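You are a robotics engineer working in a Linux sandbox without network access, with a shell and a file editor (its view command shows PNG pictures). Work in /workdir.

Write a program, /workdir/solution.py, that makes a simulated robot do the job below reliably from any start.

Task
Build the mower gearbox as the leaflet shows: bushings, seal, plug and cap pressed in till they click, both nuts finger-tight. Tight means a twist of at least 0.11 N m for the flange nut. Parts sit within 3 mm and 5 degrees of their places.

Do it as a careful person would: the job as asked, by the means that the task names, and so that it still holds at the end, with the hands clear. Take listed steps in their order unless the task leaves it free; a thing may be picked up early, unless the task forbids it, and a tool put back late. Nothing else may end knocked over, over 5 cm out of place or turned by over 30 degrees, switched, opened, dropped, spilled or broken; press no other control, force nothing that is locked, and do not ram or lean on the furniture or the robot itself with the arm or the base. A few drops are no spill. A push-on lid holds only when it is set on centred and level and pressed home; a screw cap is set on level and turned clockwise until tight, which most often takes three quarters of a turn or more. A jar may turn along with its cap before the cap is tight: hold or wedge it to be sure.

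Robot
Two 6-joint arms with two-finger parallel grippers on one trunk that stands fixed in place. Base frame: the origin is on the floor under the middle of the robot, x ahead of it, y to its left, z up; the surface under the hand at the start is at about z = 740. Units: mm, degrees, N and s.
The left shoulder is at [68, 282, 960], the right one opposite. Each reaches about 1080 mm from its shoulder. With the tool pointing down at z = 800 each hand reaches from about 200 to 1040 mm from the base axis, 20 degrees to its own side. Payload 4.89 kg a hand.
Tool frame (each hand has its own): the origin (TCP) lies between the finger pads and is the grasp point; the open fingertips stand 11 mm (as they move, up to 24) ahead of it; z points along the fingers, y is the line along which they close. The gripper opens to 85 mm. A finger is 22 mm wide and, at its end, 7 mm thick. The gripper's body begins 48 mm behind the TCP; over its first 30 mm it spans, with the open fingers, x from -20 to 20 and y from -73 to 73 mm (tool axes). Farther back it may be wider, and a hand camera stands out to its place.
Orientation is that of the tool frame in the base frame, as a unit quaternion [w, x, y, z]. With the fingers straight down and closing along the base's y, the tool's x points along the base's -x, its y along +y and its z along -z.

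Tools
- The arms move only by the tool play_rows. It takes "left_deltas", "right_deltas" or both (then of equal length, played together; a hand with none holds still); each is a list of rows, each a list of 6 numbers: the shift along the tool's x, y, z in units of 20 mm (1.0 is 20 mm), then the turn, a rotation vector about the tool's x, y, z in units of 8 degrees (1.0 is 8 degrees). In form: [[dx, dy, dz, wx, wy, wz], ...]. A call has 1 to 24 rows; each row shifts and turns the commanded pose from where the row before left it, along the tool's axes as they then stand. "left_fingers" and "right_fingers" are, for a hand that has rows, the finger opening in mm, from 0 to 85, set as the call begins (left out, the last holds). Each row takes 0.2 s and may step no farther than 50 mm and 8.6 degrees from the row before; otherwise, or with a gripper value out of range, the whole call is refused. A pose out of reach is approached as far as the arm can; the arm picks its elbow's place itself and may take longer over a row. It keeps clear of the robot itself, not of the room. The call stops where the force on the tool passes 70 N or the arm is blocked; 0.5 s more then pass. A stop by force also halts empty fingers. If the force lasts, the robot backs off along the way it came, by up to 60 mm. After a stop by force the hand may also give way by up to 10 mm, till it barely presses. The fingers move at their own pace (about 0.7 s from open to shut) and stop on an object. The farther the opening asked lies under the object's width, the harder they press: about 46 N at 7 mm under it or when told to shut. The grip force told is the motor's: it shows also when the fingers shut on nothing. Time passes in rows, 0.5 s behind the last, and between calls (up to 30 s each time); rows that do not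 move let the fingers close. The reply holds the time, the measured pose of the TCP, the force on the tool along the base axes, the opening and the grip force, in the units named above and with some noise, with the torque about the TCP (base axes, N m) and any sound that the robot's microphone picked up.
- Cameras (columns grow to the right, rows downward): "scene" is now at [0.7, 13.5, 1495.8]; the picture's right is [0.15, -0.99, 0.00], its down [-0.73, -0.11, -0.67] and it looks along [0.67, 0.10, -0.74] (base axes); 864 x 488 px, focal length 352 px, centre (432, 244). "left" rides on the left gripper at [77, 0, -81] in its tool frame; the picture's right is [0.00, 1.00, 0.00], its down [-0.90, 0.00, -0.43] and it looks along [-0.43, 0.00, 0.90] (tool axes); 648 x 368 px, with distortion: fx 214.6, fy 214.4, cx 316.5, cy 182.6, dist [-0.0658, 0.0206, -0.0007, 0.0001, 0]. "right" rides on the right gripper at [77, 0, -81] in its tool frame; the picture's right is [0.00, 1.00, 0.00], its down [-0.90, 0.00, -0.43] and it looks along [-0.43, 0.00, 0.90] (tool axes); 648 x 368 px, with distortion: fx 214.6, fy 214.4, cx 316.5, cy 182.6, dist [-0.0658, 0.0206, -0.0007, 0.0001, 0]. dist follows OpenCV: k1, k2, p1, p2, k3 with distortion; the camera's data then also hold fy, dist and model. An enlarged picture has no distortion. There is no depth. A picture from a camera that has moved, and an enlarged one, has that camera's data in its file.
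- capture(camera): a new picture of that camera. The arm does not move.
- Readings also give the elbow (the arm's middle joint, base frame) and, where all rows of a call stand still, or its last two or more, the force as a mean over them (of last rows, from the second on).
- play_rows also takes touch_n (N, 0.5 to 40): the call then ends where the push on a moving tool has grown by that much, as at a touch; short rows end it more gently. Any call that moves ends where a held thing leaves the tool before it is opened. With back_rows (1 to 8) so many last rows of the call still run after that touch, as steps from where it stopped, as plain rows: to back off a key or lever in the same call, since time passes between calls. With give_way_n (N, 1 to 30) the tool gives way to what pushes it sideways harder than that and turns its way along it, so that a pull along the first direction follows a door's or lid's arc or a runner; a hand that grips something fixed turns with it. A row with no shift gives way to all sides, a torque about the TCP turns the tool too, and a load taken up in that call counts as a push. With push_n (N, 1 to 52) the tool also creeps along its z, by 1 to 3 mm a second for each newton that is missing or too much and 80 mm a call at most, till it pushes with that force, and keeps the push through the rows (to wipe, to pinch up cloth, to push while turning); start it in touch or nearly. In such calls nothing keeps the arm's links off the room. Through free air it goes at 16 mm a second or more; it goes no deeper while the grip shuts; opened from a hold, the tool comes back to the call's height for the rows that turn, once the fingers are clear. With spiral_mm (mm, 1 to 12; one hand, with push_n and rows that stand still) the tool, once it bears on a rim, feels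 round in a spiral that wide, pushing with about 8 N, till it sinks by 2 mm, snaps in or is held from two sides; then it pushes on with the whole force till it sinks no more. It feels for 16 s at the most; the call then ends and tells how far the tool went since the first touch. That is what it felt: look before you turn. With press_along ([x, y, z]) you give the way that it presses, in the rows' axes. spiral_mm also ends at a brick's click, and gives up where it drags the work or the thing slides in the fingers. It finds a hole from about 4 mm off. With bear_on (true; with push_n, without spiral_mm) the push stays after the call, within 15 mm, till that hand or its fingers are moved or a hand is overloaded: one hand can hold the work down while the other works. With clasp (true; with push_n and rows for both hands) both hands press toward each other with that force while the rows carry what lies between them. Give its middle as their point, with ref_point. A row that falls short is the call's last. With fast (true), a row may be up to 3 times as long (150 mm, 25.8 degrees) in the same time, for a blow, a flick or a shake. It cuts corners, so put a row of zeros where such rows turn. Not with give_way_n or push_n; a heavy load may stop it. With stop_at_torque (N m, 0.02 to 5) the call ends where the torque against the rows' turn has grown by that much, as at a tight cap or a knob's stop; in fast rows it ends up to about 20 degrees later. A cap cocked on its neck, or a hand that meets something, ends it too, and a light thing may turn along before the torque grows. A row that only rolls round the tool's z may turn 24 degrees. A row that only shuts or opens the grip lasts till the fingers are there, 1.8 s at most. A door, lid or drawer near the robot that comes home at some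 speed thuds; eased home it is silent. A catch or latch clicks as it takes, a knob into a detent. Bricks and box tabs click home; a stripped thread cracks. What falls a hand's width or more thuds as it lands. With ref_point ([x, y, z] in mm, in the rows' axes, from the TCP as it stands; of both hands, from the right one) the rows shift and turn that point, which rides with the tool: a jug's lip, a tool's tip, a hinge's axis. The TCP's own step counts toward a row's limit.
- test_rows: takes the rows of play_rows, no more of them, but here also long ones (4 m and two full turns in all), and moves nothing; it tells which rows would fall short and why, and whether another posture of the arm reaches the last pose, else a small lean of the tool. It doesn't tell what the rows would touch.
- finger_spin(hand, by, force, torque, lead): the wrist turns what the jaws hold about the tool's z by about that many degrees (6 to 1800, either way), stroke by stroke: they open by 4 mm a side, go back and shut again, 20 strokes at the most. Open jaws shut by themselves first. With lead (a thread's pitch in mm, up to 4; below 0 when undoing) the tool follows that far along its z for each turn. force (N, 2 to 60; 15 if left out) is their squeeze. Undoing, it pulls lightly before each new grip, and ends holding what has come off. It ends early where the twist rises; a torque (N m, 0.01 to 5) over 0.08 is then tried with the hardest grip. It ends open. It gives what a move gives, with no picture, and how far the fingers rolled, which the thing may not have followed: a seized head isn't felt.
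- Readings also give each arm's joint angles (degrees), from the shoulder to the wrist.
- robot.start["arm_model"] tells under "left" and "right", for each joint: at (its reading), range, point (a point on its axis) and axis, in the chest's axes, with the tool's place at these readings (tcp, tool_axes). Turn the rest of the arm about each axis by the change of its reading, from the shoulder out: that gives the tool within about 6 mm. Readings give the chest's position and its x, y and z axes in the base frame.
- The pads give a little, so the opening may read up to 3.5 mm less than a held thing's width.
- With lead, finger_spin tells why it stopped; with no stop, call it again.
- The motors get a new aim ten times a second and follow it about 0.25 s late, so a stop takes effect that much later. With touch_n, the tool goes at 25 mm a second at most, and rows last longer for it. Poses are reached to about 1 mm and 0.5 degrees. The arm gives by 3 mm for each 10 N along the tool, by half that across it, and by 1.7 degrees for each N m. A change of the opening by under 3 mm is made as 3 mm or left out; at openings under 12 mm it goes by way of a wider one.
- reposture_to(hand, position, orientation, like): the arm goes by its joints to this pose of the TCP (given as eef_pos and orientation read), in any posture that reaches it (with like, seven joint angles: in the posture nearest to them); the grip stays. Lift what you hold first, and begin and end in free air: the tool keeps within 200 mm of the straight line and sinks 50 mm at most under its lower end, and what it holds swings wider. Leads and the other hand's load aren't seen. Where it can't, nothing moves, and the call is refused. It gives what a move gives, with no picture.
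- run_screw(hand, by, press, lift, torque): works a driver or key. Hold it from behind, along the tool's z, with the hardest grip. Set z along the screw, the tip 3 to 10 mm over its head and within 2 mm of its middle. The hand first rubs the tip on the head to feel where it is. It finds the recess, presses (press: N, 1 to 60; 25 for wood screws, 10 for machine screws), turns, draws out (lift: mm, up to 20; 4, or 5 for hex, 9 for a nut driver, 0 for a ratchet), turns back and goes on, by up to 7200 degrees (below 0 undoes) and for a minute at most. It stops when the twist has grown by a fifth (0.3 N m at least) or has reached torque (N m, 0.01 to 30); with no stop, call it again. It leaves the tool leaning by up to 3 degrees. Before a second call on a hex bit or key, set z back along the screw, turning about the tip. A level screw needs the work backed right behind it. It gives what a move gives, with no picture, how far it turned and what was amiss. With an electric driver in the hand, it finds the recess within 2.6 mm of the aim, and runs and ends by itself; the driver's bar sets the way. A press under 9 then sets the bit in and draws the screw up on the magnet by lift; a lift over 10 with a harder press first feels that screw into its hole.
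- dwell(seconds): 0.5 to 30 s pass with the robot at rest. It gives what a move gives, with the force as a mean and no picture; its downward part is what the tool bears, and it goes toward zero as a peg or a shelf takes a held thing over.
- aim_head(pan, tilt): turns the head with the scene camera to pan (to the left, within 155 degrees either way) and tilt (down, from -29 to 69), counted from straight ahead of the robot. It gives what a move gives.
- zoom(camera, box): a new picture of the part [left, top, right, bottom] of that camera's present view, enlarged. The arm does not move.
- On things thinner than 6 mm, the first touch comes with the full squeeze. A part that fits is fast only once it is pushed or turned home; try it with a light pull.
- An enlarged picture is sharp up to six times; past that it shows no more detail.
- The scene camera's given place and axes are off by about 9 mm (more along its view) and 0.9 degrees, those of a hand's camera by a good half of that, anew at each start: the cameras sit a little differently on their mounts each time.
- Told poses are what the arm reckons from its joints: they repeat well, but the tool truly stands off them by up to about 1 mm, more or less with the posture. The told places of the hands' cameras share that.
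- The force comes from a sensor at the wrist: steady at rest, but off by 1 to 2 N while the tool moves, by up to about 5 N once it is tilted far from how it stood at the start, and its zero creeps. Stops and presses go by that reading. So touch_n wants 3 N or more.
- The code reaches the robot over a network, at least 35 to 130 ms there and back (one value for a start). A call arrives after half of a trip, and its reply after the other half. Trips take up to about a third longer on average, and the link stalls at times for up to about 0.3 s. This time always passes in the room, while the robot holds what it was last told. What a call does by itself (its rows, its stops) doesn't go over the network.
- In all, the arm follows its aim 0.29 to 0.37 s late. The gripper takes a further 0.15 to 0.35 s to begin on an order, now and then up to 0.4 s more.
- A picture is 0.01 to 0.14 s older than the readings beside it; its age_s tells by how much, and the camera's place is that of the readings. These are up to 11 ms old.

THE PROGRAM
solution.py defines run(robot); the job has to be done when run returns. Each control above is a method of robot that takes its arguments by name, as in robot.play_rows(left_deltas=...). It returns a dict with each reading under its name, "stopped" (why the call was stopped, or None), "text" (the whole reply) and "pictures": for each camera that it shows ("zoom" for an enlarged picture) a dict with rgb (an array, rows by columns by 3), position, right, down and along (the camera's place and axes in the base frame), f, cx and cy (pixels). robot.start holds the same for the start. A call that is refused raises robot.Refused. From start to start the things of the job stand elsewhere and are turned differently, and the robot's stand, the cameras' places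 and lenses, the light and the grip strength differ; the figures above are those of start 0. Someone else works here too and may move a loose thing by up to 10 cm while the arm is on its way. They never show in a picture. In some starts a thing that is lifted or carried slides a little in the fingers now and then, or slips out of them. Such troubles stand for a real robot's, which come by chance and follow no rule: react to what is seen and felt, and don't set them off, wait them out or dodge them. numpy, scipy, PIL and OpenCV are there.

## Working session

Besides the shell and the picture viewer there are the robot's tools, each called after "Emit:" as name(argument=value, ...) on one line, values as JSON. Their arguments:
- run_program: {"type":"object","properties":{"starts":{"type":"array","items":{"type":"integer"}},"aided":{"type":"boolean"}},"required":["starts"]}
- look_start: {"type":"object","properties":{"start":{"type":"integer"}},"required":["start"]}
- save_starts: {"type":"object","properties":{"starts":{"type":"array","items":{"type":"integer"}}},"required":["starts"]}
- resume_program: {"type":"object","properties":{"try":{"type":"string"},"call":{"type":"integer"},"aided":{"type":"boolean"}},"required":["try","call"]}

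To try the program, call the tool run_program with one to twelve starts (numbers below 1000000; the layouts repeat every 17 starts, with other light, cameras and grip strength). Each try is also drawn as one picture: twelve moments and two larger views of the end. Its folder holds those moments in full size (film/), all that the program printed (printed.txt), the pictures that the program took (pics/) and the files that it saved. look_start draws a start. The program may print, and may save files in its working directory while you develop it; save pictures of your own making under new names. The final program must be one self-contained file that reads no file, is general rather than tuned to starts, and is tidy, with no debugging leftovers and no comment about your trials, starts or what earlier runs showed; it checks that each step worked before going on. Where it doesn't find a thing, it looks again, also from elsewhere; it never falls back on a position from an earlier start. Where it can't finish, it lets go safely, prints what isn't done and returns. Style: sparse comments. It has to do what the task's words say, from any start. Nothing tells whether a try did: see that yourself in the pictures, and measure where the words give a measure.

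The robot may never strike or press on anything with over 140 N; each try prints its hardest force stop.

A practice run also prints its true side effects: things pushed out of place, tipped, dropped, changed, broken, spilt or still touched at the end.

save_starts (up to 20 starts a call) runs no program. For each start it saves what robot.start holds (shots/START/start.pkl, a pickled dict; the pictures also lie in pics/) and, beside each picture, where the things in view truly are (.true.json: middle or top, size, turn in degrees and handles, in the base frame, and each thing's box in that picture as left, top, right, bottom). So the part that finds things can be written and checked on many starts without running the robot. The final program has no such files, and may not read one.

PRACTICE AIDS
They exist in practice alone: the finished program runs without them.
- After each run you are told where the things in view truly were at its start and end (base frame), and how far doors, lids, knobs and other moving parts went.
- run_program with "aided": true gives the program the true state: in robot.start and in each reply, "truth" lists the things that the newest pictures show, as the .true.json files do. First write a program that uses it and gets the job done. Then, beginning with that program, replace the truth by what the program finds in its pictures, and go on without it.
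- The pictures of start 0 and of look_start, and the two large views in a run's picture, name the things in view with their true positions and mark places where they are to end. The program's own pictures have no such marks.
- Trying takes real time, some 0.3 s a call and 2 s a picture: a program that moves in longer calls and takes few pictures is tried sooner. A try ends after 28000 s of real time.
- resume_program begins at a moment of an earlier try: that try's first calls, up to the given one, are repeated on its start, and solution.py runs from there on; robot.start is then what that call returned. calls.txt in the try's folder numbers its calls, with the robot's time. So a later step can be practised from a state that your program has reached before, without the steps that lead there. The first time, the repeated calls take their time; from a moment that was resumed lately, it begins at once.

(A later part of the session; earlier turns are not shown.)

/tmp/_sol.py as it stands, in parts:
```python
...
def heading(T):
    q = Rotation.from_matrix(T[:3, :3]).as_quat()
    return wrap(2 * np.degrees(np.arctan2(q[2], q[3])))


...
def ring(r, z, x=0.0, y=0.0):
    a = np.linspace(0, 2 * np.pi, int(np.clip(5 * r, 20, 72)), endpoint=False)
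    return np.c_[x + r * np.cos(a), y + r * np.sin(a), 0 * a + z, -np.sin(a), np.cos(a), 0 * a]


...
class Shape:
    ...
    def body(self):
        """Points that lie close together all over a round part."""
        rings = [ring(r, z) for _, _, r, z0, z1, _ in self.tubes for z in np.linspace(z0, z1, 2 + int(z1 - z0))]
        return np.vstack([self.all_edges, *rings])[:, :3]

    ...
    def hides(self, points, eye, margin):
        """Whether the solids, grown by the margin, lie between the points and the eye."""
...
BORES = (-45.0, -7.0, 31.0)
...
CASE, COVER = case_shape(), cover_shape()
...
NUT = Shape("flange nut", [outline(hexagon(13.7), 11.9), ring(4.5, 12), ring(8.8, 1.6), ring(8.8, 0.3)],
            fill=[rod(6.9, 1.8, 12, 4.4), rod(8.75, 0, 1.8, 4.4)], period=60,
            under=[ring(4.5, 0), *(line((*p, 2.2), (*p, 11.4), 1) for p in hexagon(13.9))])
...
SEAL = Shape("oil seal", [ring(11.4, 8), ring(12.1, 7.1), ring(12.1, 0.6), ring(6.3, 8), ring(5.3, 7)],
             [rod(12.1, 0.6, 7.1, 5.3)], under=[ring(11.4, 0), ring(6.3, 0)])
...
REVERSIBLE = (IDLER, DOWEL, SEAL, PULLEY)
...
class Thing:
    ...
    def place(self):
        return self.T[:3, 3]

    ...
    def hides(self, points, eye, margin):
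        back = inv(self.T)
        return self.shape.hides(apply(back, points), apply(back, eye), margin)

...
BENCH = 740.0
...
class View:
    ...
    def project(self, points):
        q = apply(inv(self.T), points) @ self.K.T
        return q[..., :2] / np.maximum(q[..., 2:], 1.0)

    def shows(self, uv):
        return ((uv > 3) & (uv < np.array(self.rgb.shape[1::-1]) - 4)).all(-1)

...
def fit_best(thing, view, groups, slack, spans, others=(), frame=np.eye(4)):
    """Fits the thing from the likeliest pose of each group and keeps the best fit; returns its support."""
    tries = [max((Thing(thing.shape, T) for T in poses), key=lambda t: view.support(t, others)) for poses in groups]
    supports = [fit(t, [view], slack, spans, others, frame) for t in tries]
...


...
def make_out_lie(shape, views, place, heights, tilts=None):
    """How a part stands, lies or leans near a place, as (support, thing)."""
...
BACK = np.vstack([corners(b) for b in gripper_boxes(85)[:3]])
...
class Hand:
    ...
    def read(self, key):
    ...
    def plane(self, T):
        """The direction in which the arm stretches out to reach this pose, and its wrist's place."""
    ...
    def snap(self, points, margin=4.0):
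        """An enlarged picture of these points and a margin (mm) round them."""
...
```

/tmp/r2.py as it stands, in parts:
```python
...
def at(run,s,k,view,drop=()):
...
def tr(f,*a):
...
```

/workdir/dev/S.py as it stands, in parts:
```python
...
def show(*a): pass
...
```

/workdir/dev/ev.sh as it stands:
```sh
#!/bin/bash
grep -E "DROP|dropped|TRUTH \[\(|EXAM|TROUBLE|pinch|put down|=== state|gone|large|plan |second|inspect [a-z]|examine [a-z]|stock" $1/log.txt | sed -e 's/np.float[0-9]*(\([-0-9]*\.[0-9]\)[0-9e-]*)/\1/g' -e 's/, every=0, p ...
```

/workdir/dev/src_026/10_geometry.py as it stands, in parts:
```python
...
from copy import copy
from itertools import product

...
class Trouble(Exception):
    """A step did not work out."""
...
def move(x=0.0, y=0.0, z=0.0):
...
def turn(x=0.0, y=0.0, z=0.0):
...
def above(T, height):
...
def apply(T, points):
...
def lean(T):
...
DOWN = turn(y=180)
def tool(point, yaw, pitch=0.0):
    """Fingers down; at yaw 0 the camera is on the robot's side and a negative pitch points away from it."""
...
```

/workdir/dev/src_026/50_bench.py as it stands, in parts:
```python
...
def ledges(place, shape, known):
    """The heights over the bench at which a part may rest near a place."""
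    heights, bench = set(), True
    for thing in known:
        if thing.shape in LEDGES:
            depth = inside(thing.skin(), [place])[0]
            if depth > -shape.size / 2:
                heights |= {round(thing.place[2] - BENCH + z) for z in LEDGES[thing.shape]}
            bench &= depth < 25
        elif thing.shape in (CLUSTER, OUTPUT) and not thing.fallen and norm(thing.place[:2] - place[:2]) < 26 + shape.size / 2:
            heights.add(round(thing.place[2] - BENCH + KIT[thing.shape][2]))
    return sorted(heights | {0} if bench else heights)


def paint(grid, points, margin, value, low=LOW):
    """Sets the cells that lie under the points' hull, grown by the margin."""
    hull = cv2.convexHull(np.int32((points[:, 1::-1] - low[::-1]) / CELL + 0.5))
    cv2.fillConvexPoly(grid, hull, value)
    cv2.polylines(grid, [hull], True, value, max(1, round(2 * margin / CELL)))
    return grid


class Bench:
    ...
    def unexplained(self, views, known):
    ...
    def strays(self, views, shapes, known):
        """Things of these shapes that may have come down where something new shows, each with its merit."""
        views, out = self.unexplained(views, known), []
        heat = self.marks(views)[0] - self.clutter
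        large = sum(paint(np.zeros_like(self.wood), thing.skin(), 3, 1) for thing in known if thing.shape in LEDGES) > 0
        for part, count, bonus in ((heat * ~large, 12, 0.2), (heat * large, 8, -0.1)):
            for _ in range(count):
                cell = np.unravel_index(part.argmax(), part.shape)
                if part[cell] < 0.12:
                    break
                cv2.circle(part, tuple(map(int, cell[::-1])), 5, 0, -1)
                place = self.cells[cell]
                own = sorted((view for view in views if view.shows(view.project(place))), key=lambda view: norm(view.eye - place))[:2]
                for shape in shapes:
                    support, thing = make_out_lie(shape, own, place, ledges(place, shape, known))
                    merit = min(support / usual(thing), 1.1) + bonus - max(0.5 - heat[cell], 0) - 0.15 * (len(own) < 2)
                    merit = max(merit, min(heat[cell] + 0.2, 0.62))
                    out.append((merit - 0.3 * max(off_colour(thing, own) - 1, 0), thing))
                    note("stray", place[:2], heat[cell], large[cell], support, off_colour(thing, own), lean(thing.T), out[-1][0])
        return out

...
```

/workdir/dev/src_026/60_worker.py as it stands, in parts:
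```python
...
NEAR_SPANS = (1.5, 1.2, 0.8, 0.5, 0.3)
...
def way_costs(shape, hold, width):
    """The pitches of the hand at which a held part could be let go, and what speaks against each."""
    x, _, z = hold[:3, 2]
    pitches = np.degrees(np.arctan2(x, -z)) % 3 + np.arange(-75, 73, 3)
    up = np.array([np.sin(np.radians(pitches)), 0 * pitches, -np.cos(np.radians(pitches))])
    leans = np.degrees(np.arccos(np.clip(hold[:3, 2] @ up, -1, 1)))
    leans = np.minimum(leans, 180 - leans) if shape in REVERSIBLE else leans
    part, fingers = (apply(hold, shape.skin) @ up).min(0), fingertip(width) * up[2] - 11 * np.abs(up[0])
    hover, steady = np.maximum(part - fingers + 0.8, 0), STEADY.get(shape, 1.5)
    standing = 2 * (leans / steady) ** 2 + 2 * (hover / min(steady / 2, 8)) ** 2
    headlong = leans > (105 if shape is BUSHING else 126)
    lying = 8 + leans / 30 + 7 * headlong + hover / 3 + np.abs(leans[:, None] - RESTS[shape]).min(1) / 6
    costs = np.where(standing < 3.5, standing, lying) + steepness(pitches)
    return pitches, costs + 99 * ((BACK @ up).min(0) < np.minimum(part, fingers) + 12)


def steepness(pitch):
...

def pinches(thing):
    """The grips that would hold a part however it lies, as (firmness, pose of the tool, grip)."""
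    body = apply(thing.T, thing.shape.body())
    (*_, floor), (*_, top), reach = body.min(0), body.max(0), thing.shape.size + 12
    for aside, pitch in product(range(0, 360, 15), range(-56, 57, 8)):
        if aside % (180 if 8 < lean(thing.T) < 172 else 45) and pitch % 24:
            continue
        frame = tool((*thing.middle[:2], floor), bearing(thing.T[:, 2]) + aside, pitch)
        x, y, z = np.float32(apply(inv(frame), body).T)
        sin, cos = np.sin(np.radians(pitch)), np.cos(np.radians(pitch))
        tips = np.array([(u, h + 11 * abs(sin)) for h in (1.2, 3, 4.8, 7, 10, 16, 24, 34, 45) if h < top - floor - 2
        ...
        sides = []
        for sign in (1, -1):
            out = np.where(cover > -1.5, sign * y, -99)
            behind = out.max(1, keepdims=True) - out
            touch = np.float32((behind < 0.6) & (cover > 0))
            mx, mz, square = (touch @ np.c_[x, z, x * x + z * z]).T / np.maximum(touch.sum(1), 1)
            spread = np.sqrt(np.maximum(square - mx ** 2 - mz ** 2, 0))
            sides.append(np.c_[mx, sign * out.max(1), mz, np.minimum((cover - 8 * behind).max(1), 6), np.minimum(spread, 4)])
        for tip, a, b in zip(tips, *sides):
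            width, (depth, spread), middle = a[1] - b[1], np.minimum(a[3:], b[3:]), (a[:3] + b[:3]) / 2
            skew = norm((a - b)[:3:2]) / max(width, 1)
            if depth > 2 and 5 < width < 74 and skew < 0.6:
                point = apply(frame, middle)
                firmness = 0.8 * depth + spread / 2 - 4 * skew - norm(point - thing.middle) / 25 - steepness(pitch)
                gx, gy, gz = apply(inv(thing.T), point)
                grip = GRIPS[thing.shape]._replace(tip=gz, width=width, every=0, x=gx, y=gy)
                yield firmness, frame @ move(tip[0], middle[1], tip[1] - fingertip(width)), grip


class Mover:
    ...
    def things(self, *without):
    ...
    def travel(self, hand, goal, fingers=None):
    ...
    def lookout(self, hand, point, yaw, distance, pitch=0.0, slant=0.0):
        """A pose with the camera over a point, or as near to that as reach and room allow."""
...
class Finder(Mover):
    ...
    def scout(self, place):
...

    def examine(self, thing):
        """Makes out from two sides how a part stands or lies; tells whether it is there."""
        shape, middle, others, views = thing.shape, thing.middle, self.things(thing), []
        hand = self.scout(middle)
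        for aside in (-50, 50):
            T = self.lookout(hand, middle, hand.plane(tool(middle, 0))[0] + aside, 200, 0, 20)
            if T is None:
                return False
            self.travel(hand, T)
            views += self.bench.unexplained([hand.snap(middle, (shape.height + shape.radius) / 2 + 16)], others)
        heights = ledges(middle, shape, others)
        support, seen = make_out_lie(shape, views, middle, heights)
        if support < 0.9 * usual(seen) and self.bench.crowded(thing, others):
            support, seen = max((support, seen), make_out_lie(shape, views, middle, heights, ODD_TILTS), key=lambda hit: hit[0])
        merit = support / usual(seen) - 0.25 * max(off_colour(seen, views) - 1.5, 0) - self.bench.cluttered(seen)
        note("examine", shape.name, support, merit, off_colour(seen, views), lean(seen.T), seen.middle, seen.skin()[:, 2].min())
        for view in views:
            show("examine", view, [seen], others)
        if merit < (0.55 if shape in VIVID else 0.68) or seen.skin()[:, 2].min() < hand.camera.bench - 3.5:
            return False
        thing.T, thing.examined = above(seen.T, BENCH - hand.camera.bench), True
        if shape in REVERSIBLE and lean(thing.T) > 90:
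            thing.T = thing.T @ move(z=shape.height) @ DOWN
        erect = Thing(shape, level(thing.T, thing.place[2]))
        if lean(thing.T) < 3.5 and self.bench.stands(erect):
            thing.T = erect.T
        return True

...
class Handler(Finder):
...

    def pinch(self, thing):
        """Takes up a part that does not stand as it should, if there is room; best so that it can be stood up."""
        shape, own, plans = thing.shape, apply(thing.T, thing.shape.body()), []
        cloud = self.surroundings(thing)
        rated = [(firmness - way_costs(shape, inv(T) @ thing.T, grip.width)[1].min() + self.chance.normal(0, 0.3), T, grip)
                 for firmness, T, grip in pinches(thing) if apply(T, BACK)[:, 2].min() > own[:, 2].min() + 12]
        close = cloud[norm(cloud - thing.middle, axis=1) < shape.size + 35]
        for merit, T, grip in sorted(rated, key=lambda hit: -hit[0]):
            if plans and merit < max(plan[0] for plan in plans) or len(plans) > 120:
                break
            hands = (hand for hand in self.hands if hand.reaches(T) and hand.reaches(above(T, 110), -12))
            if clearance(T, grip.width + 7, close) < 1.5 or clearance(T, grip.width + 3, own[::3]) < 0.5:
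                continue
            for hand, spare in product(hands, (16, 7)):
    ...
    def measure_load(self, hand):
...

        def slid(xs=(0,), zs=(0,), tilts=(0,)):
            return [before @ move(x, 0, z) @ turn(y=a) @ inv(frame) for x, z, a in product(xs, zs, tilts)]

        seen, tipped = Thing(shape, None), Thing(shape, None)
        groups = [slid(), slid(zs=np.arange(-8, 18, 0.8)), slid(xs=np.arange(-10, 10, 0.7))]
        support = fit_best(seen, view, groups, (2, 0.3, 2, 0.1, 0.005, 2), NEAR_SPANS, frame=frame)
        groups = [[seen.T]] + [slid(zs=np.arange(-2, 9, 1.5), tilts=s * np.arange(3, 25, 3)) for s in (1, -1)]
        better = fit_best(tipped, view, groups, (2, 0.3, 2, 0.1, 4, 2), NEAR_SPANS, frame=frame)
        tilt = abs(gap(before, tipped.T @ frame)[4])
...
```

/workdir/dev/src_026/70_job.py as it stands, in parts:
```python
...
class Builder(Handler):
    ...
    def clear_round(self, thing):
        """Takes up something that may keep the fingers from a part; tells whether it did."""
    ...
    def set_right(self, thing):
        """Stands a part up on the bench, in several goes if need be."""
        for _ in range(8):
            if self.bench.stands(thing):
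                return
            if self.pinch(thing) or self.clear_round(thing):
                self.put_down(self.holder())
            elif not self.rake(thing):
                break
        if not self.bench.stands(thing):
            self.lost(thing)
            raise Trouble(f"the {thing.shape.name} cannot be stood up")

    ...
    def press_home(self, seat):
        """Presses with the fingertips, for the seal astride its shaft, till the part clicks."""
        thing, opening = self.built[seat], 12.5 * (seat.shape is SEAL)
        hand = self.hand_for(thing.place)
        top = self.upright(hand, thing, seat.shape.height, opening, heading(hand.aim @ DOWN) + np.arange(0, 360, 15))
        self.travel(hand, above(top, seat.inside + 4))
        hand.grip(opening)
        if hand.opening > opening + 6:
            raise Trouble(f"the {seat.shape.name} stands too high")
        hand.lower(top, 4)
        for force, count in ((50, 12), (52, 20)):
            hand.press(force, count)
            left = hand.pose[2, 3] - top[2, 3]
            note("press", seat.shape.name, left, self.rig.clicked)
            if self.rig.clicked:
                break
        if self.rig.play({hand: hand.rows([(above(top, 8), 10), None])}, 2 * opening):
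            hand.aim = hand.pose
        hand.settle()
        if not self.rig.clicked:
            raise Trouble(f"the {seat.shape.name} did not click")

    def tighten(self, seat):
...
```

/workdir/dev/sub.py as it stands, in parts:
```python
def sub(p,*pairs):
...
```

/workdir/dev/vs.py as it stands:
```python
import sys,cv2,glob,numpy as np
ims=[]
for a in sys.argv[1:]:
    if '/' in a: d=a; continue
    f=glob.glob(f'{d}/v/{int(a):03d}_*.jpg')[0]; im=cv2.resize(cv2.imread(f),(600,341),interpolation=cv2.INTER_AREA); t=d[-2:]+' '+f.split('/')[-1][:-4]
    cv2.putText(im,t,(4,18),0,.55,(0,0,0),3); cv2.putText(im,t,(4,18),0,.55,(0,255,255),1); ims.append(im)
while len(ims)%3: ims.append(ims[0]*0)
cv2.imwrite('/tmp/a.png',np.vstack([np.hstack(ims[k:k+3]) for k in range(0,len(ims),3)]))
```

```bash
cd /workdir; grep -h TROUBLE runs/026_start*/log.txt | cut -c1-110 | sed 's/row [0-9]*/row N/' | sort | uniq -c | sort -rn; awk '/=== state 4 /{f=1} /=== state 5 /{f=0} f' runs/026_start83/log.txt | grep -vE "^#.*F\[-?0\.[0-9], -?0\.[0-9], -?0\.[0-9]\]" | sed -e 's/np.float[0-9]*(\([-0-9]*\.[0-9]\)[0-9e-]*)/\1/g' | grep -v stray | cut -c1-190 | head -90
```

```text
     47       TROUBLE injected slip 
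     20       TROUBLE the flange nut cannot be stood up 
     12       TROUBLE the flange nut was not found 
     11       TROUBLE the oil seal did not click 
      4       TROUBLE a move ended early: stopped in row N (left hand): the held thing left the tool; the commanded po
      3       TROUBLE a move ended early: stopped in row N (right hand): the held thing left the tool; the commanded p
      2       TROUBLE the idler shaft did not go in 
      2       TROUBLE the bushing is not where it was 
      2       TROUBLE a move ended early: stopped in row N (right hand): the held thing left the tool; the commanded 
      1       TROUBLE the vent plug is not where it was 
      1       TROUBLE the input shaft is not where it was 
      1       TROUBLE the bushing was not found 
      1       TROUBLE a move ended early: stopped in row N (left hand): the held thing left the tool; the commanded p
=== state 4 at call 147
      mem 337 cpu 52.96
      plan idler shaft left 12.77 345.00 0 27.90 [824.44 165.58 745.94]
#148 t=274.6 r=988  left=9 left_fingers=27.9 [885.1, 144.9, 956.9] F[-1.2, -0.1, 0.2] w27.5 
      inspect idler shaft 0.95 [0.57 0.29 0.27] 0.00
      view 27 inspect
      second 0.90 [ 0.2  -0.75 -0.01] True
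      view 28 second
      lower 0.30 [ 0.6   0.29 -0.3  -0.24 -0.08 -0.05]
#153 t=281.8 r=1004  left=2 left_fingers=0.0 [824.5, 166.1, 800.5] F[0.0, -0.5, 1.1] w10.0 
      gripped 10.00 38.40 [0.0, -0.5, 1.1] [ 0.54  0.1  -0.4  -0.24 -0.08 -0.05]
      learn idler shaft 0.56 [-0.03 -1.41  0.11 -0.06 -0.   -0.  ]
      view 29 learn
      load idler shaft 0.52 [-6.63 -0.18  0.29 -0.03 -0.    0.01] 0.03 [-7.25 -0.18  0.96 -0.05  0.7   0.03]
      view 30 load
      slide -5.61 -1.03 -0.00 -0.01
      case 0.94 [-0.11  0.22 -0.13 -0.   -0.    0.  ] [583.95 -87.06 740.07]
      view 31 case
      load idler shaft 0.60 [-0.66 -0.17  7.16 -0.   -0.   -0.  ] 0.02 [-0.37 -0.17  5.9  -0.01 -3.42  0.  ]
      view 32 load
      slide 0.02 6.36 -0.00 0.00
#161 t=293.9 r=1047  touch_n=8 left=10 [585.1, -87.6, 810.4] F[-0.1, 1.4, 2.0] w10.0 stopped in row 7 (left hand): TOUCH
      lower 7.09 [-0.23 -0.52 -7.09 -0.09 -0.05 -0.16]
#162 t=295.6 r=1053  push_n=12 left=5 [585.1, -87.7, 810.4] F[-2.2, 2.9, 11.4] w10.0 
      push 7.09 [-0.21 -0.61 -7.1  -0.09 -0.05 -0.16]
#163 t=303.6 r=1088  push_n=12 spiral_mm=3 left=12 [589.6, -85.9, 797.1] F[-1.6, 0.8, 1.4] w10.0 the left tool went since the first touch: [4.4, 1.8, -13.4] | stopped in row 12 (left hand): 
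      spiral -6.21 [-4.89  0.54  6.22  1.01 -1.13 -0.05]
      TROUBLE the idler shaft did not go in 
      load idler shaft 0.51 [-0.51 -0.11  0.15 -0.02 -0.    0.01] 0.11 [-0.42 -0.12 -1.83 -0.   -5.7   0.  ]
      view 33 load
      slide -0.05 -2.31 -5.70 -0.03
TRUTH []
      load idler shaft 0.57 [-0.12 -0.18  0.18 -0.01 -0.   -0.34] 0.08 [-0.79 -0.14  2.02 -0.03  3.15 -0.61]
      view 34 load
      slide -0.12 1.19 3.15 0.61
      case 0.94 [ 0.95 -0.42 -0.16 -0.   -0.   -0.02] [582.96 -86.77 740.04]
      view 35 case
#168 t=310.4 r=1120  left=8 [584.8, -87.0, 832.6] F[-0.5, 1.1, 0.1] w10.0 
      load idler shaft 0.64 [-1.2  -0.11  1.38 -0.01 -0.   -0.24] -0.03 [-0.93 -0.11  0.48 -0.01 -1.64 -0.15]
      view 36 load
      slide -0.16 0.07 -0.00 0.24
      lower 7.88 [ 0.15 -0.27 -7.88 -0.13  0.04  0.14]
#172 t=316.0 r=1143  push_n=12 press_along=[-0.04306463131990938, -0.004238378911280631, 0.9990632981315464] left=5 [585.1, -87.1, 810.4] F[-2.5, 2.0, 11.0] w10.0 
      push 7.88 [-0.12 -0.51 -7.89 -0.13  0.04  0.14]
#173 t=333.7 r=1239  push_n=12 spiral_mm=3 press_along=[-0.04371311343378851, -0.006415098492571912, 0.9990235283641999] left=12 [587.2, -88.5, 797.0] F[0.1, 1.0, 1.0] w10.0 the left tool we
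      spiral -5.52 [-2.63 -2.19  5.4   0.98 -1.51  0.39]
      TROUBLE the idler shaft did not go in 
      load idler shaft 0.60 [-2.12 -0.18  2.4  -0.02 -0.   -0.43] 0.10 [-0.92 -0.11  0.57 -0.   -2.28 -0.05]
      view 37 load
      slide -1.08 1.10 -0.00 0.42
TRUTH []
      put down idler shaft [ 538.06 -236.1   740.22] 0.24 2.47
      load idler shaft 0.64 [ 0.3  -0.13  0.24 -0.02 -0.   -0.42] 0.04 [-0.14 -0.17 -0.25 -0.01 -2.35 -0.23]
      view 38 load
      slide -0.03 0.64 -0.00 0.42
#178 t=342.2 r=1268  touch_n=5 left=9 [532.8, -239.4, 793.7] F[0.2, 1.1, 0.2] w10.0 stopped in row 8 (left hand): TOUCH
      lower -7.12 [-0.5  -0.4   7.11 -0.01 -0.21  0.15]
#180 t=345.2 r=1275  left=4 [532.8, -239.4, 827.9] F[0.0, 1.0, -1.0] w18.4 
      plan idler shaft right 14.74 361.19 0 27.90 [ 538.06 -236.1   740.22]
      inspect idler shaft 0.95 [-5.5  -3.74  1.09] 0.00
      view 39 inspect
      second 0.90 [ 0.37 -0.4   0.04] True
      view 40 second
      lower 0.20 [-0.14 -0.06 -0.2   0.23  0.12 -0.18]
      gripped 10.00 39.00 [-0.1, 0.4, 0.4] [-0.14 -0.06 -0.3   0.23  0.12 -0.18]
      learn idler shaft 0.83 [-0.14  0.47  0.6   0.33 -0.02  0.03]
      view 41 learn
      load idler shaft 0.76 [-0.17 -0.04  0.22 -0.02  0.   -0.01] -0.00 [-0.03 -0.02  0.02 -0.01 -0.09 -0.01]
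      view 42 load
      slide -0.00 -0.03 0.00 0.01
      case 0.91 [ 2.38  2.94  0.13 -0.   -0.    0.1 ] [580.96 -89.99 741.43]
      view 43 case
      load idler shaft 0.78 [-0.15  0.09  0.2  -0.01  0.   -0.02] -0.00 [-0.49  0.06  0.73 -0.01  0.35 -0.03]
      view 44 load
      slide 0.00 -0.02 0.00 0.02
      lower -0.44 [-0.35 -0.16  0.44  0.21  0.25 -0.08]
      case 0.95 [ 0.1  -0.17 -0.02 -0.   -0.    0.  ] [581.   -90.18 741.28]
      view 45 case
      verify idler shaft 0.96 [-0.19  0.42 -0.08  0.   -0.    0.  ]
      view 46 verify
```

```bash
cd /workdir; bash dev/ev.sh runs/026_start77 170 | head -70
```

```text
      stock [('pulley', [588.0, 123.0, 740.0]), ('push cap', [559.0, -122.0, 740.0]), ('oil seal', [457.0, -276.0, 740.0]), ('vent plug', [731.0, -377.0, 740.0]), ('bushi
=== state -1 at call 63
      inspect case 0.96 [1.13 1.45 0.51] 0.00
=== state 0 at call 66
      plan bushing left 14.66 330.00 0 40 [533.   -12.07 739.61]
      inspect bushing 0.97 [0.93 0.49 1.01] 0.00
      second 0.79 [-0.46  0.51  0.17] True
      view 2 second
=== state 1 at call 86
      plan bushing left 14.79 315.00 0 40 [444.   -48.07 739.61]
      inspect bushing 0.97 [0.52 0.31 1.04] 0.00
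      second 0.82 [-0.41  0.31  0.23] True
      view 8 second
      TROUBLE a move ended early: stopped in row 10 (left hand): the held thing left the tool; the commanded pose is now the measured one 
      dropped bushing [670.6  -61.78 858.45]
      gone dowel pin [790.   284.35 739.73]
      examine bushing 0.09 0.08 1.69 67.00 [696.88 116.31 750.01] 740.61
EXAM bushing False lean=67 [676.66 120.31 748.82] true=[]
      examine dowel pin 0.28 -0.18 0.47 105.70 [823.7  -31.03 746.59] 739.29
EXAM dowel pin False lean=90 [818.43 -20.01 744.4 ] true=[]
      examine bushing 0.64 -0.26 3.17 71.71 [ 815.3  -140.69  750.01] 740.15
EXAM bushing False lean=62 [ 803.34 -121.78  748.68] true=[]
      examine dowel pin 0.29 0.19 3.02 90.00 [ 565.04 -124.32  744.29] 739.29
EXAM dowel pin False lean=90 [ 567.29 -121.47  744.41] true=[]
      examine bushing 0.36 -0.62 3.08 74.10 [816.34 -47.3  747.42] 737.35
EXAM bushing False lean=62 [803.23 -23.18 749.74] true=[]
      stock [('bushing', [436.0, 359.0, 740.0]), ('dowel pin', [520.0, 155.0, 740.0])] of 2
      examine bushing 0.47 0.63 1.65 75.86 [755.57 -61.42 750.06] 739.84
EXAM bushing True lean=76 [755.57 -61.42 750.66] true=[([720.0, -77.0, 750.0], 0), ([703.0, -43.0, 751.0], 0)]
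      examine dowel pin 0.71 1.05 0.55 0.00 [790.25 284.57 751.31] 740.71
EXAM dowel pin True lean=0 [790.25 284.57 750.71] true=[([790.0, 284.0, 750.0], 0)]
      stock [('bushing', [436.0, 359.0, 740.0]), ('dowel pin', [520.0, 155.0, 740.0]), ('bushing', [750.0, -64.0, 749.0]), ('dowel pin', [790.0, 285.0, 740.0])] of 2
      pinch bushing right -9.66 8.00 Grip(tip=9.9, width=21.9, x=0.5, y=-0.0) 37.99 10.39
      second 0.69 [1.22 0.03 0.18] False
      view 26 second
      TROUBLE the bushing is not where it was 
      examine bushing 0.54 0.77 0.19 175.57 [702.88 -42.93 757.45] 750.98
EXAM bushing True lean=176 [702.88 -42.93 758.05] true=[([720.0, -77.0, 750.0], 0), ([703.0, -43.0, 751.0], 0)]
      stock [('bushing', [436.0, 359.0, 740.0]), ('bushing', [703.0, -43.0, 764.0])] of 1
      pinch bushing right -16.56 32.00 Grip(tip=2.0, width=15.1, x=0.0, y=-0.0) 31.19 18.55
      second 0.28 [-0.06  0.42  0.03] True
      view 29 second
      TROUBLE the bushing is not where it was 
      gone dowel pin [790.25 284.57 740.11]
      examine bushing 0.23 -0.51 4.85 180.00 [ 560.96 -122.83  745.17] 739.32
EXAM bushing False lean=180 [ 561.13 -120.87  745.26] true=[]
      examine bushing 0.69 0.33 3.20 71.90 [ 814.06 -176.8   753.13] 743.25
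EXAM bushing False lean=67 [ 803.84 -194.79  748.78] true=[]
      examine bushing 0.19 0.22 1.28 0.00 [791.31 287.76 746.35] 740.50
EXAM bushing False lean=67 [790.33 279.44 748.79] true=[]
      examine dowel pin 0.71 1.04 0.57 0.00 [790.22 284.45 751.26] 740.66
EXAM dowel pin True lean=0 [790.22 284.45 750.66] true=[([790.0, 284.0, 750.0], 0)]
      stock [('bushing', [436.0, 359.0, 740.0]), ('dowel pin', [520.0, 155.0, 740.0]), ('dowel pin', [790.0, 284.0, 740.0])] of 2
      stock [('bushing', [436.0, 359.0, 740.0])] of 1
      plan bushing left 17.17 15.00 0 40 [436.   359.35 739.73]
      inspect bushing 0.97 [ 0.13 -0.1   0.85] 0.00
      second 0.79 [-0.77  0.27  0.1 ] True
      view 41 second
      TROUBLE a move ended early: stopped in row 4 (left hand): the held thing left the tool; the commanded pose is now the measured one 
      dropped bushing [704.78 -42.57 760.27]
=== state 2 at call 282
      stock [] of 1
      TROUBLE the bushing was not found 
      examine bushing 0.63 0.74 0.22 3.18 [710.35 -41.16 760.28] 754.14
EXAM bushing True lean=3 [710.35 -41.16 760.88] true=[([720.0, -77.0, 750.0], 0), ([704.0, -43.0, 750.0], 0), ([710.0, -41.0, 762.0], 0)]
      stock [('bushing', [711.0, -41.0, 755.0])] of 1
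      pinch bushing right 5.00 0.00 Grip(tip=9.4, width=22.0, x=-0.1, y=-0.0) 38.08 0.08
      second 0.81 [-0.13  0.35  0.1 ] True
      view 50 second
      put down bushing [477.91 -56.15 739.56] 1.69 2.76
```

```bash
cd /workdir; python3 - <<'E'
import glob,re,numpy as np
rows=[]
for f in sorted(glob.glob('runs/0[12]*/log.txt')):
    if int(f[5:8])<17: continue
    L=open(f).read().split('\n'); cl=None
    for i,l in enumerate(L):
        if l.startswith('      learn '): cl=re.search(r' ([0-9.-]+) \[',l).group(1)
        if l.startswith('      slide '):
            v=[float(x) for x in l.split()[1:5]]
            ld=next(L[j] for j in range(i-1,i-4,-1) if ' load ' in L[j] and 'view' not in L[j])
            nxt=next((L[j].split()[1] for j in range(i,min(i+14,len(L))) if L[j].startswith('      lower')),'')
            rows.append((f[5:-8],re.match(r' *load ([a-z ]+) ',ld).group(1),cl,re.search(r' ([0-9.-]+) \[',ld).group(1),v,nxt,L[i-1].split()[1]))
print(len(rows))
for r in rows:
    if np.hypot(r[4][0],r[4][1])>1.6 or abs(r[4][2])>1: print(*r)
E
```

```text
1261
019_start46 push cap 0.22 0.52 [-0.01, -2.33, 0.0, 0.0] 11.71 130
021_start58 output gear 0.78 0.76 [-0.08, 3.36, 0.0, 3.18] -1.14 79
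021_start58 cover 0.70 0.81 [0.02, 3.82, 0.0, -0.0] -0.61 121
021_start58 flange nut 0.85 0.76 [0.01, -2.11, 0.0, -0.01] 7.69 135
021_start60 bushing 0.82 0.80 [0.01, 2.37, 0.0, -0.01] 0.77 15
023_start63 output gear 0.78 0.57 [1.65, 9.16, -0.0, 1.0] 11.01 50
023_start65 case 0.86 0.86 [-0.0, 5.18, 0.0, 0.0] 0.26 4
023_start70 cover 0.77 0.79 [0.02, 6.02, -0.0, -0.0] -0.43 140
023_start70 oil seal 0.60 0.58 [2.89, 9.13, -0.0, 0.18] -7.94 170
023_start71 pulley 0.91 0.78 [-0.04, 6.91, 0.0, -0.16] 0.25 378
024_start86 bushing 0.83 0.82 [0.01, 2.15, 0.0, -0.0] 5.33 4
026_start77 bushing 0.82 0.80 [-0.0, 2.06, 0.0, -0.02]  43
026_start77 bushing 0.75 0.70 [0.01, 1.92, 0.0, 0.01] 1.04 60
026_start77 flange nut 0.61 0.50 [1.21, -1.55, -0.0, 0.9] -0.67 160
026_start78 cover 0.80 0.75 [0.51, 2.44, 0.0, -0.0] -0.06 80
026_start79 dowel pin 0.26 0.78 [2.81, -2.32, 0.0, 0.55] -0.23 81
026_start80 dowel pin 0.42 0.56 [-1.38, -1.53, 0.0, -0.47] 1.60 134
026_start83 idler shaft 0.56 0.52 [-5.61, -1.03, -0.0, -0.01] 7.09 30
026_start83 idler shaft 0.56 0.60 [0.02, 6.36, -0.0, 0.0] 7.09 32
026_start83 idler shaft 0.56 0.51 [-0.05, -2.31, -5.7, -0.03]  33
026_start83 idler shaft 0.56 0.57 [-0.12, 1.19, 3.15, 0.61] 7.88 34
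026_start86 input shaft 0.68 0.66 [0.58, 2.7, 0.0, 0.01] -0.78 22
026_start86 cover 0.49 0.49 [-0.11, 1.17, 3.51, -0.0] 3.23 82
```

```bash
cd /workdir; python3 dev/vs.py runs/026_start83 29 30 32 41 42 44
```

```text
(no output)
```

View /tmp/a.png

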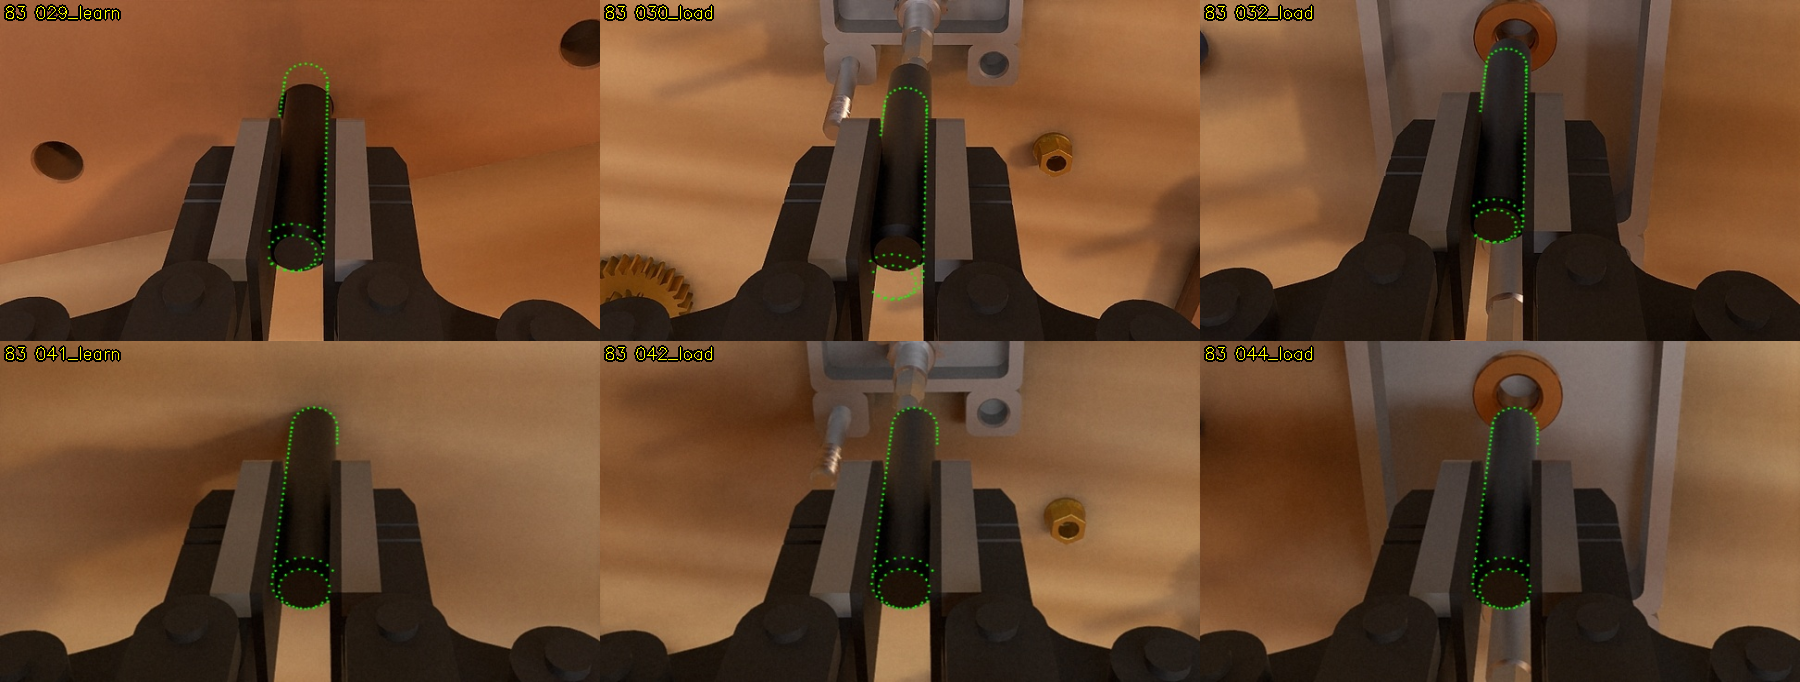

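```bash
cd /workdir; cat > /tmp/e27.py <<'E'
exec(open('/workdir/dev/sub.py').read())
sub('10_geometry.py',("from itertools import product","from itertools import combinations, product"))
sub('50_bench.py',
("""def paint(grid""","""def hidden(place, heights, eye, things):
    \"\"\"How much of a small part at one of these heights over a place the things would hide.\"\"\"
    points = np.vstack([ring(6, BENCH + z + 7, *place[:2])[::5, :3] for z in heights])
    return np.any([thing.hides(points, eye, 0) for thing in things], axis=0).mean()


def paint(grid"""),
("""                own = sorted((view for view in views if view.shows(view.project(place))), key=lambda view: norm(view.eye - place))[:2]
                for shape in shapes:
                    support, thing = make_out_lie(shape, own, place, ledges(place, shape, known))
""","""                own = [view for view in views if view.shows(view.project(place))]
                own = sorted(own, key=lambda view: norm(view.eye - place) + 200 * hidden(place, [0], view.eye, known))[:2]
                for shape in shapes:
                    support, thing = make_out_lie(shape, own, place, ledges(place, shape, known))
"""),
("""            bench &= depth < 25
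""","""            bench &= depth < 25
            if thing.shape is COVER and norm(apply(inv(thing.T), place)[:2] - np.outer(BORES, (1, 0)), axis=1).min() < 12:
                heights.add(round(thing.place[2] - BENCH + COVER.height))
"""))
sub('60_worker.py',
("""    leans = np.minimum(leans, 180 - leans) if shape in REVERSIBLE else leans
""","""    leans = np.minimum(leans, 180 - leans) if shape in REVERSIBLE and shape is not SEAL else leans
"""),
("skew < 0.6","skew < 1.3"),
("""    def examine(self, thing):
        \"\"\"Makes out from two sides how a part stands or lies; tells whether it is there.\"\"\"
        shape, middle, others, views = thing.shape, thing.middle, self.things(thing), []
        hand = self.scout(middle)
        for aside in (-50, 50):
            T = self.lookout(hand, middle, hand.plane(tool(middle, 0))[0] + aside, 200, 0, 20)
            if T is None:
                return False
            self.travel(hand, T)
            views += self.bench.unexplained([hand.snap(middle, (shape.height + shape.radius) / 2 + 16)], others)
        heights = ledges(middle, shape, others)
""","""    def vantages(self, hand, place, heights, others):
        \"\"\"Two poses, well apart, from which the camera sees a place past the other things.\"\"\"
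        rated = []
        for aside in range(-150, 151, 25):
            T = self.lookout(hand, place, hand.plane(tool(place, 0))[0] + aside, 200, 0, 20)
            if T is not None:
                eye = (T @ hand.mount)[:3, 3]
                rated.append((hidden(place, heights, eye, others) + abs(abs(aside) - 50) / 500, eye, T))
        pairs = [(a + b + max(100 - norm(p - q), 0) / 200, [A, B]) for (a, p, A), (b, q, B) in combinations(rated, 2)]
        return min(pairs, key=lambda pair: pair[0], default=(0, []))[1]

    def examine(self, thing):
        \"\"\"Makes out from two sides how a part stands or lies; tells whether it is there.\"\"\"
        shape, middle, others, views = thing.shape, thing.middle, self.things(thing), []
        hand, heights = self.scout(middle), ledges(middle, shape, others)
        for T in self.vantages(hand, middle, heights, others):
            self.travel(hand, T)
            views += self.bench.unexplained([hand.snap(middle, (shape.height + shape.radius) / 2 + 16)], others)
        if not views:
            return False
"""),
("""        thing.T, thing.examined = above(seen.T, BENCH - hand.camera.bench), True
        if shape in REVERSIBLE and lean(thing.T) > 90:
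""","""        # The seal has a right way up, though its faces look alike: it keeps the side that it was known to show.
        up = (0, 0, 1) + 7 * (shape is SEAL) * thing.T[:3, 2]
        thing.T, thing.examined = above(seen.T, BENCH - hand.camera.bench), True
        if shape in REVERSIBLE and thing.T[:3, 2] @ up < 0:
"""),
("""        def slid(xs=(0,), zs=(0,), tilts=(0,)):
            return [before @ move(x, 0, z) @ turn(y=a) @ inv(frame) for x, z, a in product(xs, zs, tilts)]

        seen, tipped = Thing(shape, None), Thing(shape, None)
        groups = [slid(), slid(zs=np.arange(-8, 18, 0.8)), slid(xs=np.arange(-10, 10, 0.7))]
        support = fit_best(seen, view, groups, (2, 0.3, 2, 0.1, 0.005, 2), NEAR_SPANS, frame=frame)
        groups = [[seen.T]] + [slid(zs=np.arange(-2, 9, 1.5), tilts=s * np.arange(3, 25, 3)) for s in (1, -1)]
""","""        def slid(drops, tilts=(0,)):
            return [above(before, -drop) @ turn(y=a) @ inv(frame) for drop, a in product(drops, tilts)]

        seen, tipped = Thing(shape, None), Thing(shape, None)
        groups = [slid([0]), slid(np.arange(-8, 18, 0.8))]
        support = fit_best(seen, view, groups, (2, 0.3, 2, 0.1, 0.005, 2), NEAR_SPANS, frame=frame)
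        groups = [[seen.T]] + [slid(np.arange(-2, 9, 1.5), s * np.arange(3, 25, 3)) for s in (1, -1)]
"""))
sub('70_job.py',
("""        if not self.rig.clicked:
            raise Trouble(f"the {seat.shape.name} did not click")
""","""        if self.rig.clicked:
            return
        if seat.shape is SEAL and left < 1.5:
            thing.T = above(thing.T, BENCH - self.case.place[2] + SEAL.height) @ DOWN
            self.bench.loose.append(self.built.pop(seat))
            raise Trouble("the oil seal is upside down")
        raise Trouble(f"the {seat.shape.name} did not click")
"""))
E
python3 /tmp/e27.py; python3 /tmp/r8.py 2>&1 | tail -30
```

```text
== 79 in case [ 16.28 -48.75   7.49] axis [-0.83  0.52 -0.19] case hd -70 ['case', 'rack', 'oil seal', 'push cap', 'pulley', 'vent plug', 'flange nut', 'bushing', 'bushing', 'bushing', 'cover', 'flange nut']
1234
    -2.92 0.01 48.00 18.61 [np.True_, np.True_] [-2.9, -2.9] 1.50
    -2.92 0.01 48.00 18.61 [np.True_, np.True_] [-2.9, -2.9] 1.50
    -3.25 1.50 48.00 20.00 [np.True_, np.True_] [-3.2, -3.2] 1.50
    -3.25 1.50 48.00 20.00 [np.True_, np.False_] [-3.2, -3.2] 1.50
    -3.25 1.57 24.00 20.00 [np.True_, np.True_] [-3.2, -3.2] 1.50
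    -3.25 0.85 48.00 20.00 [np.True_, np.False_] [-3.2, -3.2] 1.50
    -3.25 1.57 24.00 20.00 [np.True_, np.False_] [-3.2, -3.2] 1.50
    -3.25 0.85 48.00 20.00 [np.True_, np.True_] [-3.2, -3.2] 1.50
pinch False 1.2s
rake False 23.4s
== 82 in case [ -1.97 -48.83   7.71] axis [ 0.94 -0.28 -0.19] case hd -107 ['case', 'rack', 'push cap', 'pulley', 'oil seal', 'vent plug', 'flange nut', 'bushing', 'bushing', 'bushing', 'cover', 'flange nut']
1234
    1.06 -0.14 24.00 16.35 [np.False_, np.True_] [1.1, 1.1] 1.50
    1.06 -0.14 24.00 16.35 [np.True_, np.True_] [1.1, 1.1] 1.50
    -0.67 0.41 24.00 16.35 [np.False_, np.True_] [-0.7, -0.7] 1.50
    -0.67 0.41 24.00 16.35 [np.True_, np.True_] [-0.7, -0.7] 1.50
    -2.31 -0.19 24.00 16.35 [np.False_, np.True_] [-2.3, -2.3] 1.50
    -2.31 -0.19 24.00 16.35 [np.True_, np.True_] [-2.3, -2.3] 1.50
    -2.49 0.87 24.00 18.61 [np.True_, np.True_] [-2.5, -2.5] 1.50
    -2.49 0.87 24.00 18.61 [np.True_, np.True_] [-2.5, -2.5] 1.50
pinch False 1.4s
rake False 25.1s
```

```bash
cd /workdir; cat > /tmp/e28.py <<'E'
exec(open('/workdir/dev/sub.py').read())
sub('60_worker.py',
('''def pinches(thing):
    """The grips that would hold a part however it lies, as (firmness, pose of the tool, grip)."""
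''','''def pinches(thing, loosely=False):
    """The grips that would hold a part however it lies, as (firmness, pose of the tool, grip).

    A loose grip only has much of the part between the fingers, which turn it as they shut.
    """
'''),
("""        for tip, a, b in zip(tips, *sides):
            width, (depth, spread), middle = a[1] - b[1], np.minimum(a[3:], b[3:]), (a[:3] + b[:3]) / 2
            skew = norm((a - b)[:3:2]) / max(width, 1)
            if depth > 2 and 5 < width < 74 and skew < 1.3:
                point = apply(frame, middle)
                firmness = 0.8 * depth + spread / 2 - 4 * skew - norm(point - thing.middle) / 25 - steepness(pitch)
""","""        for tip, share, a, b in zip(tips, (cover > 0).mean(1), *sides):
            width, (depth, spread), middle = a[1] - b[1], np.minimum(a[3:], b[3:]), (a[:3] + b[:3]) / 2
            skew = norm((a - b)[:3:2]) / max(width, 1)
            if 5 < width < 74 and (share > 0.4 if loosely else depth > 2 and skew < 0.6):
                point = apply(frame, (x.mean(), middle[1], z.mean()) if loosely else middle)
                firmness = 20 * share if loosely else 0.8 * depth + spread / 2 - 4 * skew
                firmness -= norm(point - thing.middle) / 25 + steepness(pitch)
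"""),
("""    def pinch(self, thing):
""","""    def pinch(self, thing, loosely=False):
"""),
("in pinches(thing) if apply(T, BACK)","in pinches(thing, loosely) if apply(T, BACK)"),
)
sub('70_job.py',
("""            if self.pinch(thing) or self.clear_round(thing):
""","""            untried = sum(norm(T[:3, 3] - thing.middle) < 40 for T in self.missed) < 3
            if self.pinch(thing) or self.clear_round(thing) or untried and self.pinch(thing, True):
"""))
E
python3 /tmp/e28.py; cat > /tmp/r8.py <<'E'
exec(open('/tmp/r2.py').read().split("if __name__")[0])
for s,view in ((79,116),(82,109)):
    job,t=at('026',s,10,view)
    print('==',s,'in case',apply(inv(job.case.T),t.middle),'axis',(inv(job.case.T)@t.T)[:3,2],'case hd %.0f'%heading(job.case.T))
    T=t.T.copy(); tr(job.pinch,t); t.T=T; tr(job.pinch,t,True); t.T=T
    if job.missed:
        P=job.missed[-1]; print('tool in case',(inv(job.case.T)@P)[:3].round(2)); q=apply(inv(P)@t.T,t.shape.body()); print('share',((abs(q[:,0])<11)&(q[:,2]<24)).mean(), q.min(0),q.max(0))
    t0=time.time(); V=job.vantages(job.hands[0],t.middle,ledges(t.middle,NUT,job.things(t)),job.things(t)); print([apply(inv(job.case.T),(P@job.hands[0].mount)[:3,3]) for P in V],time.time()-t0)
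E
python3 /tmp/r8.py
```

```text
== 79 in case [ 16.28 -48.75   7.49] axis [-0.83  0.52 -0.19] case hd -70
pinch False 1.2s
    pinch flange nut right -2.42 24.00 Grip(tip=np.float64(5.496338582603235), width=np.float32(18.572899), every=0, phase=0, x=np.float64(0.016105755114608655), y=np.float64(0.07769359519181407), squeeze=10) 34.57 11.63
pinch planned 2.8s
tool in case [[ -0.04  -1.     0.02  16.2 ]
 [ -0.91   0.04   0.41 -60.41]
 [ -0.41   0.    -0.91  27.58]]
share 0.5454545454545454 [-11.11  -9.32  12.73] [ 7.86  9.29 32.33]
[array([-61.69, -40.12, 235.67]), array([  21.32, -127.03,  235.67])] 0.17951178550720215
== 82 in case [ -1.97 -48.83   7.71] axis [ 0.94 -0.28 -0.19] case hd -107
pinch False 1.2s
    pinch flange nut left -3.01 24.00 Grip(tip=np.float64(5.657676796689657), width=np.float32(16.350431), every=0, phase=0, x=np.float64(-0.009219567861975975), y=np.float64(0.09654892575554186), squeeze=10) 32.35 11.63
pinch planned 3.2s
tool in case [[ -0.03  -1.     0.01  -2.68]
 [ -0.91   0.03   0.41 -62.36]
 [ -0.41  -0.    -0.91  27.29]]
share 0.4624505928853755 [-14.58  -8.18  14.22] [ 4.31  8.18 31.86]
[array([-64.3 , -91.17, 231.47]), array([  50.55, -102.86,  231.48])] 0.21811938285827637
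```

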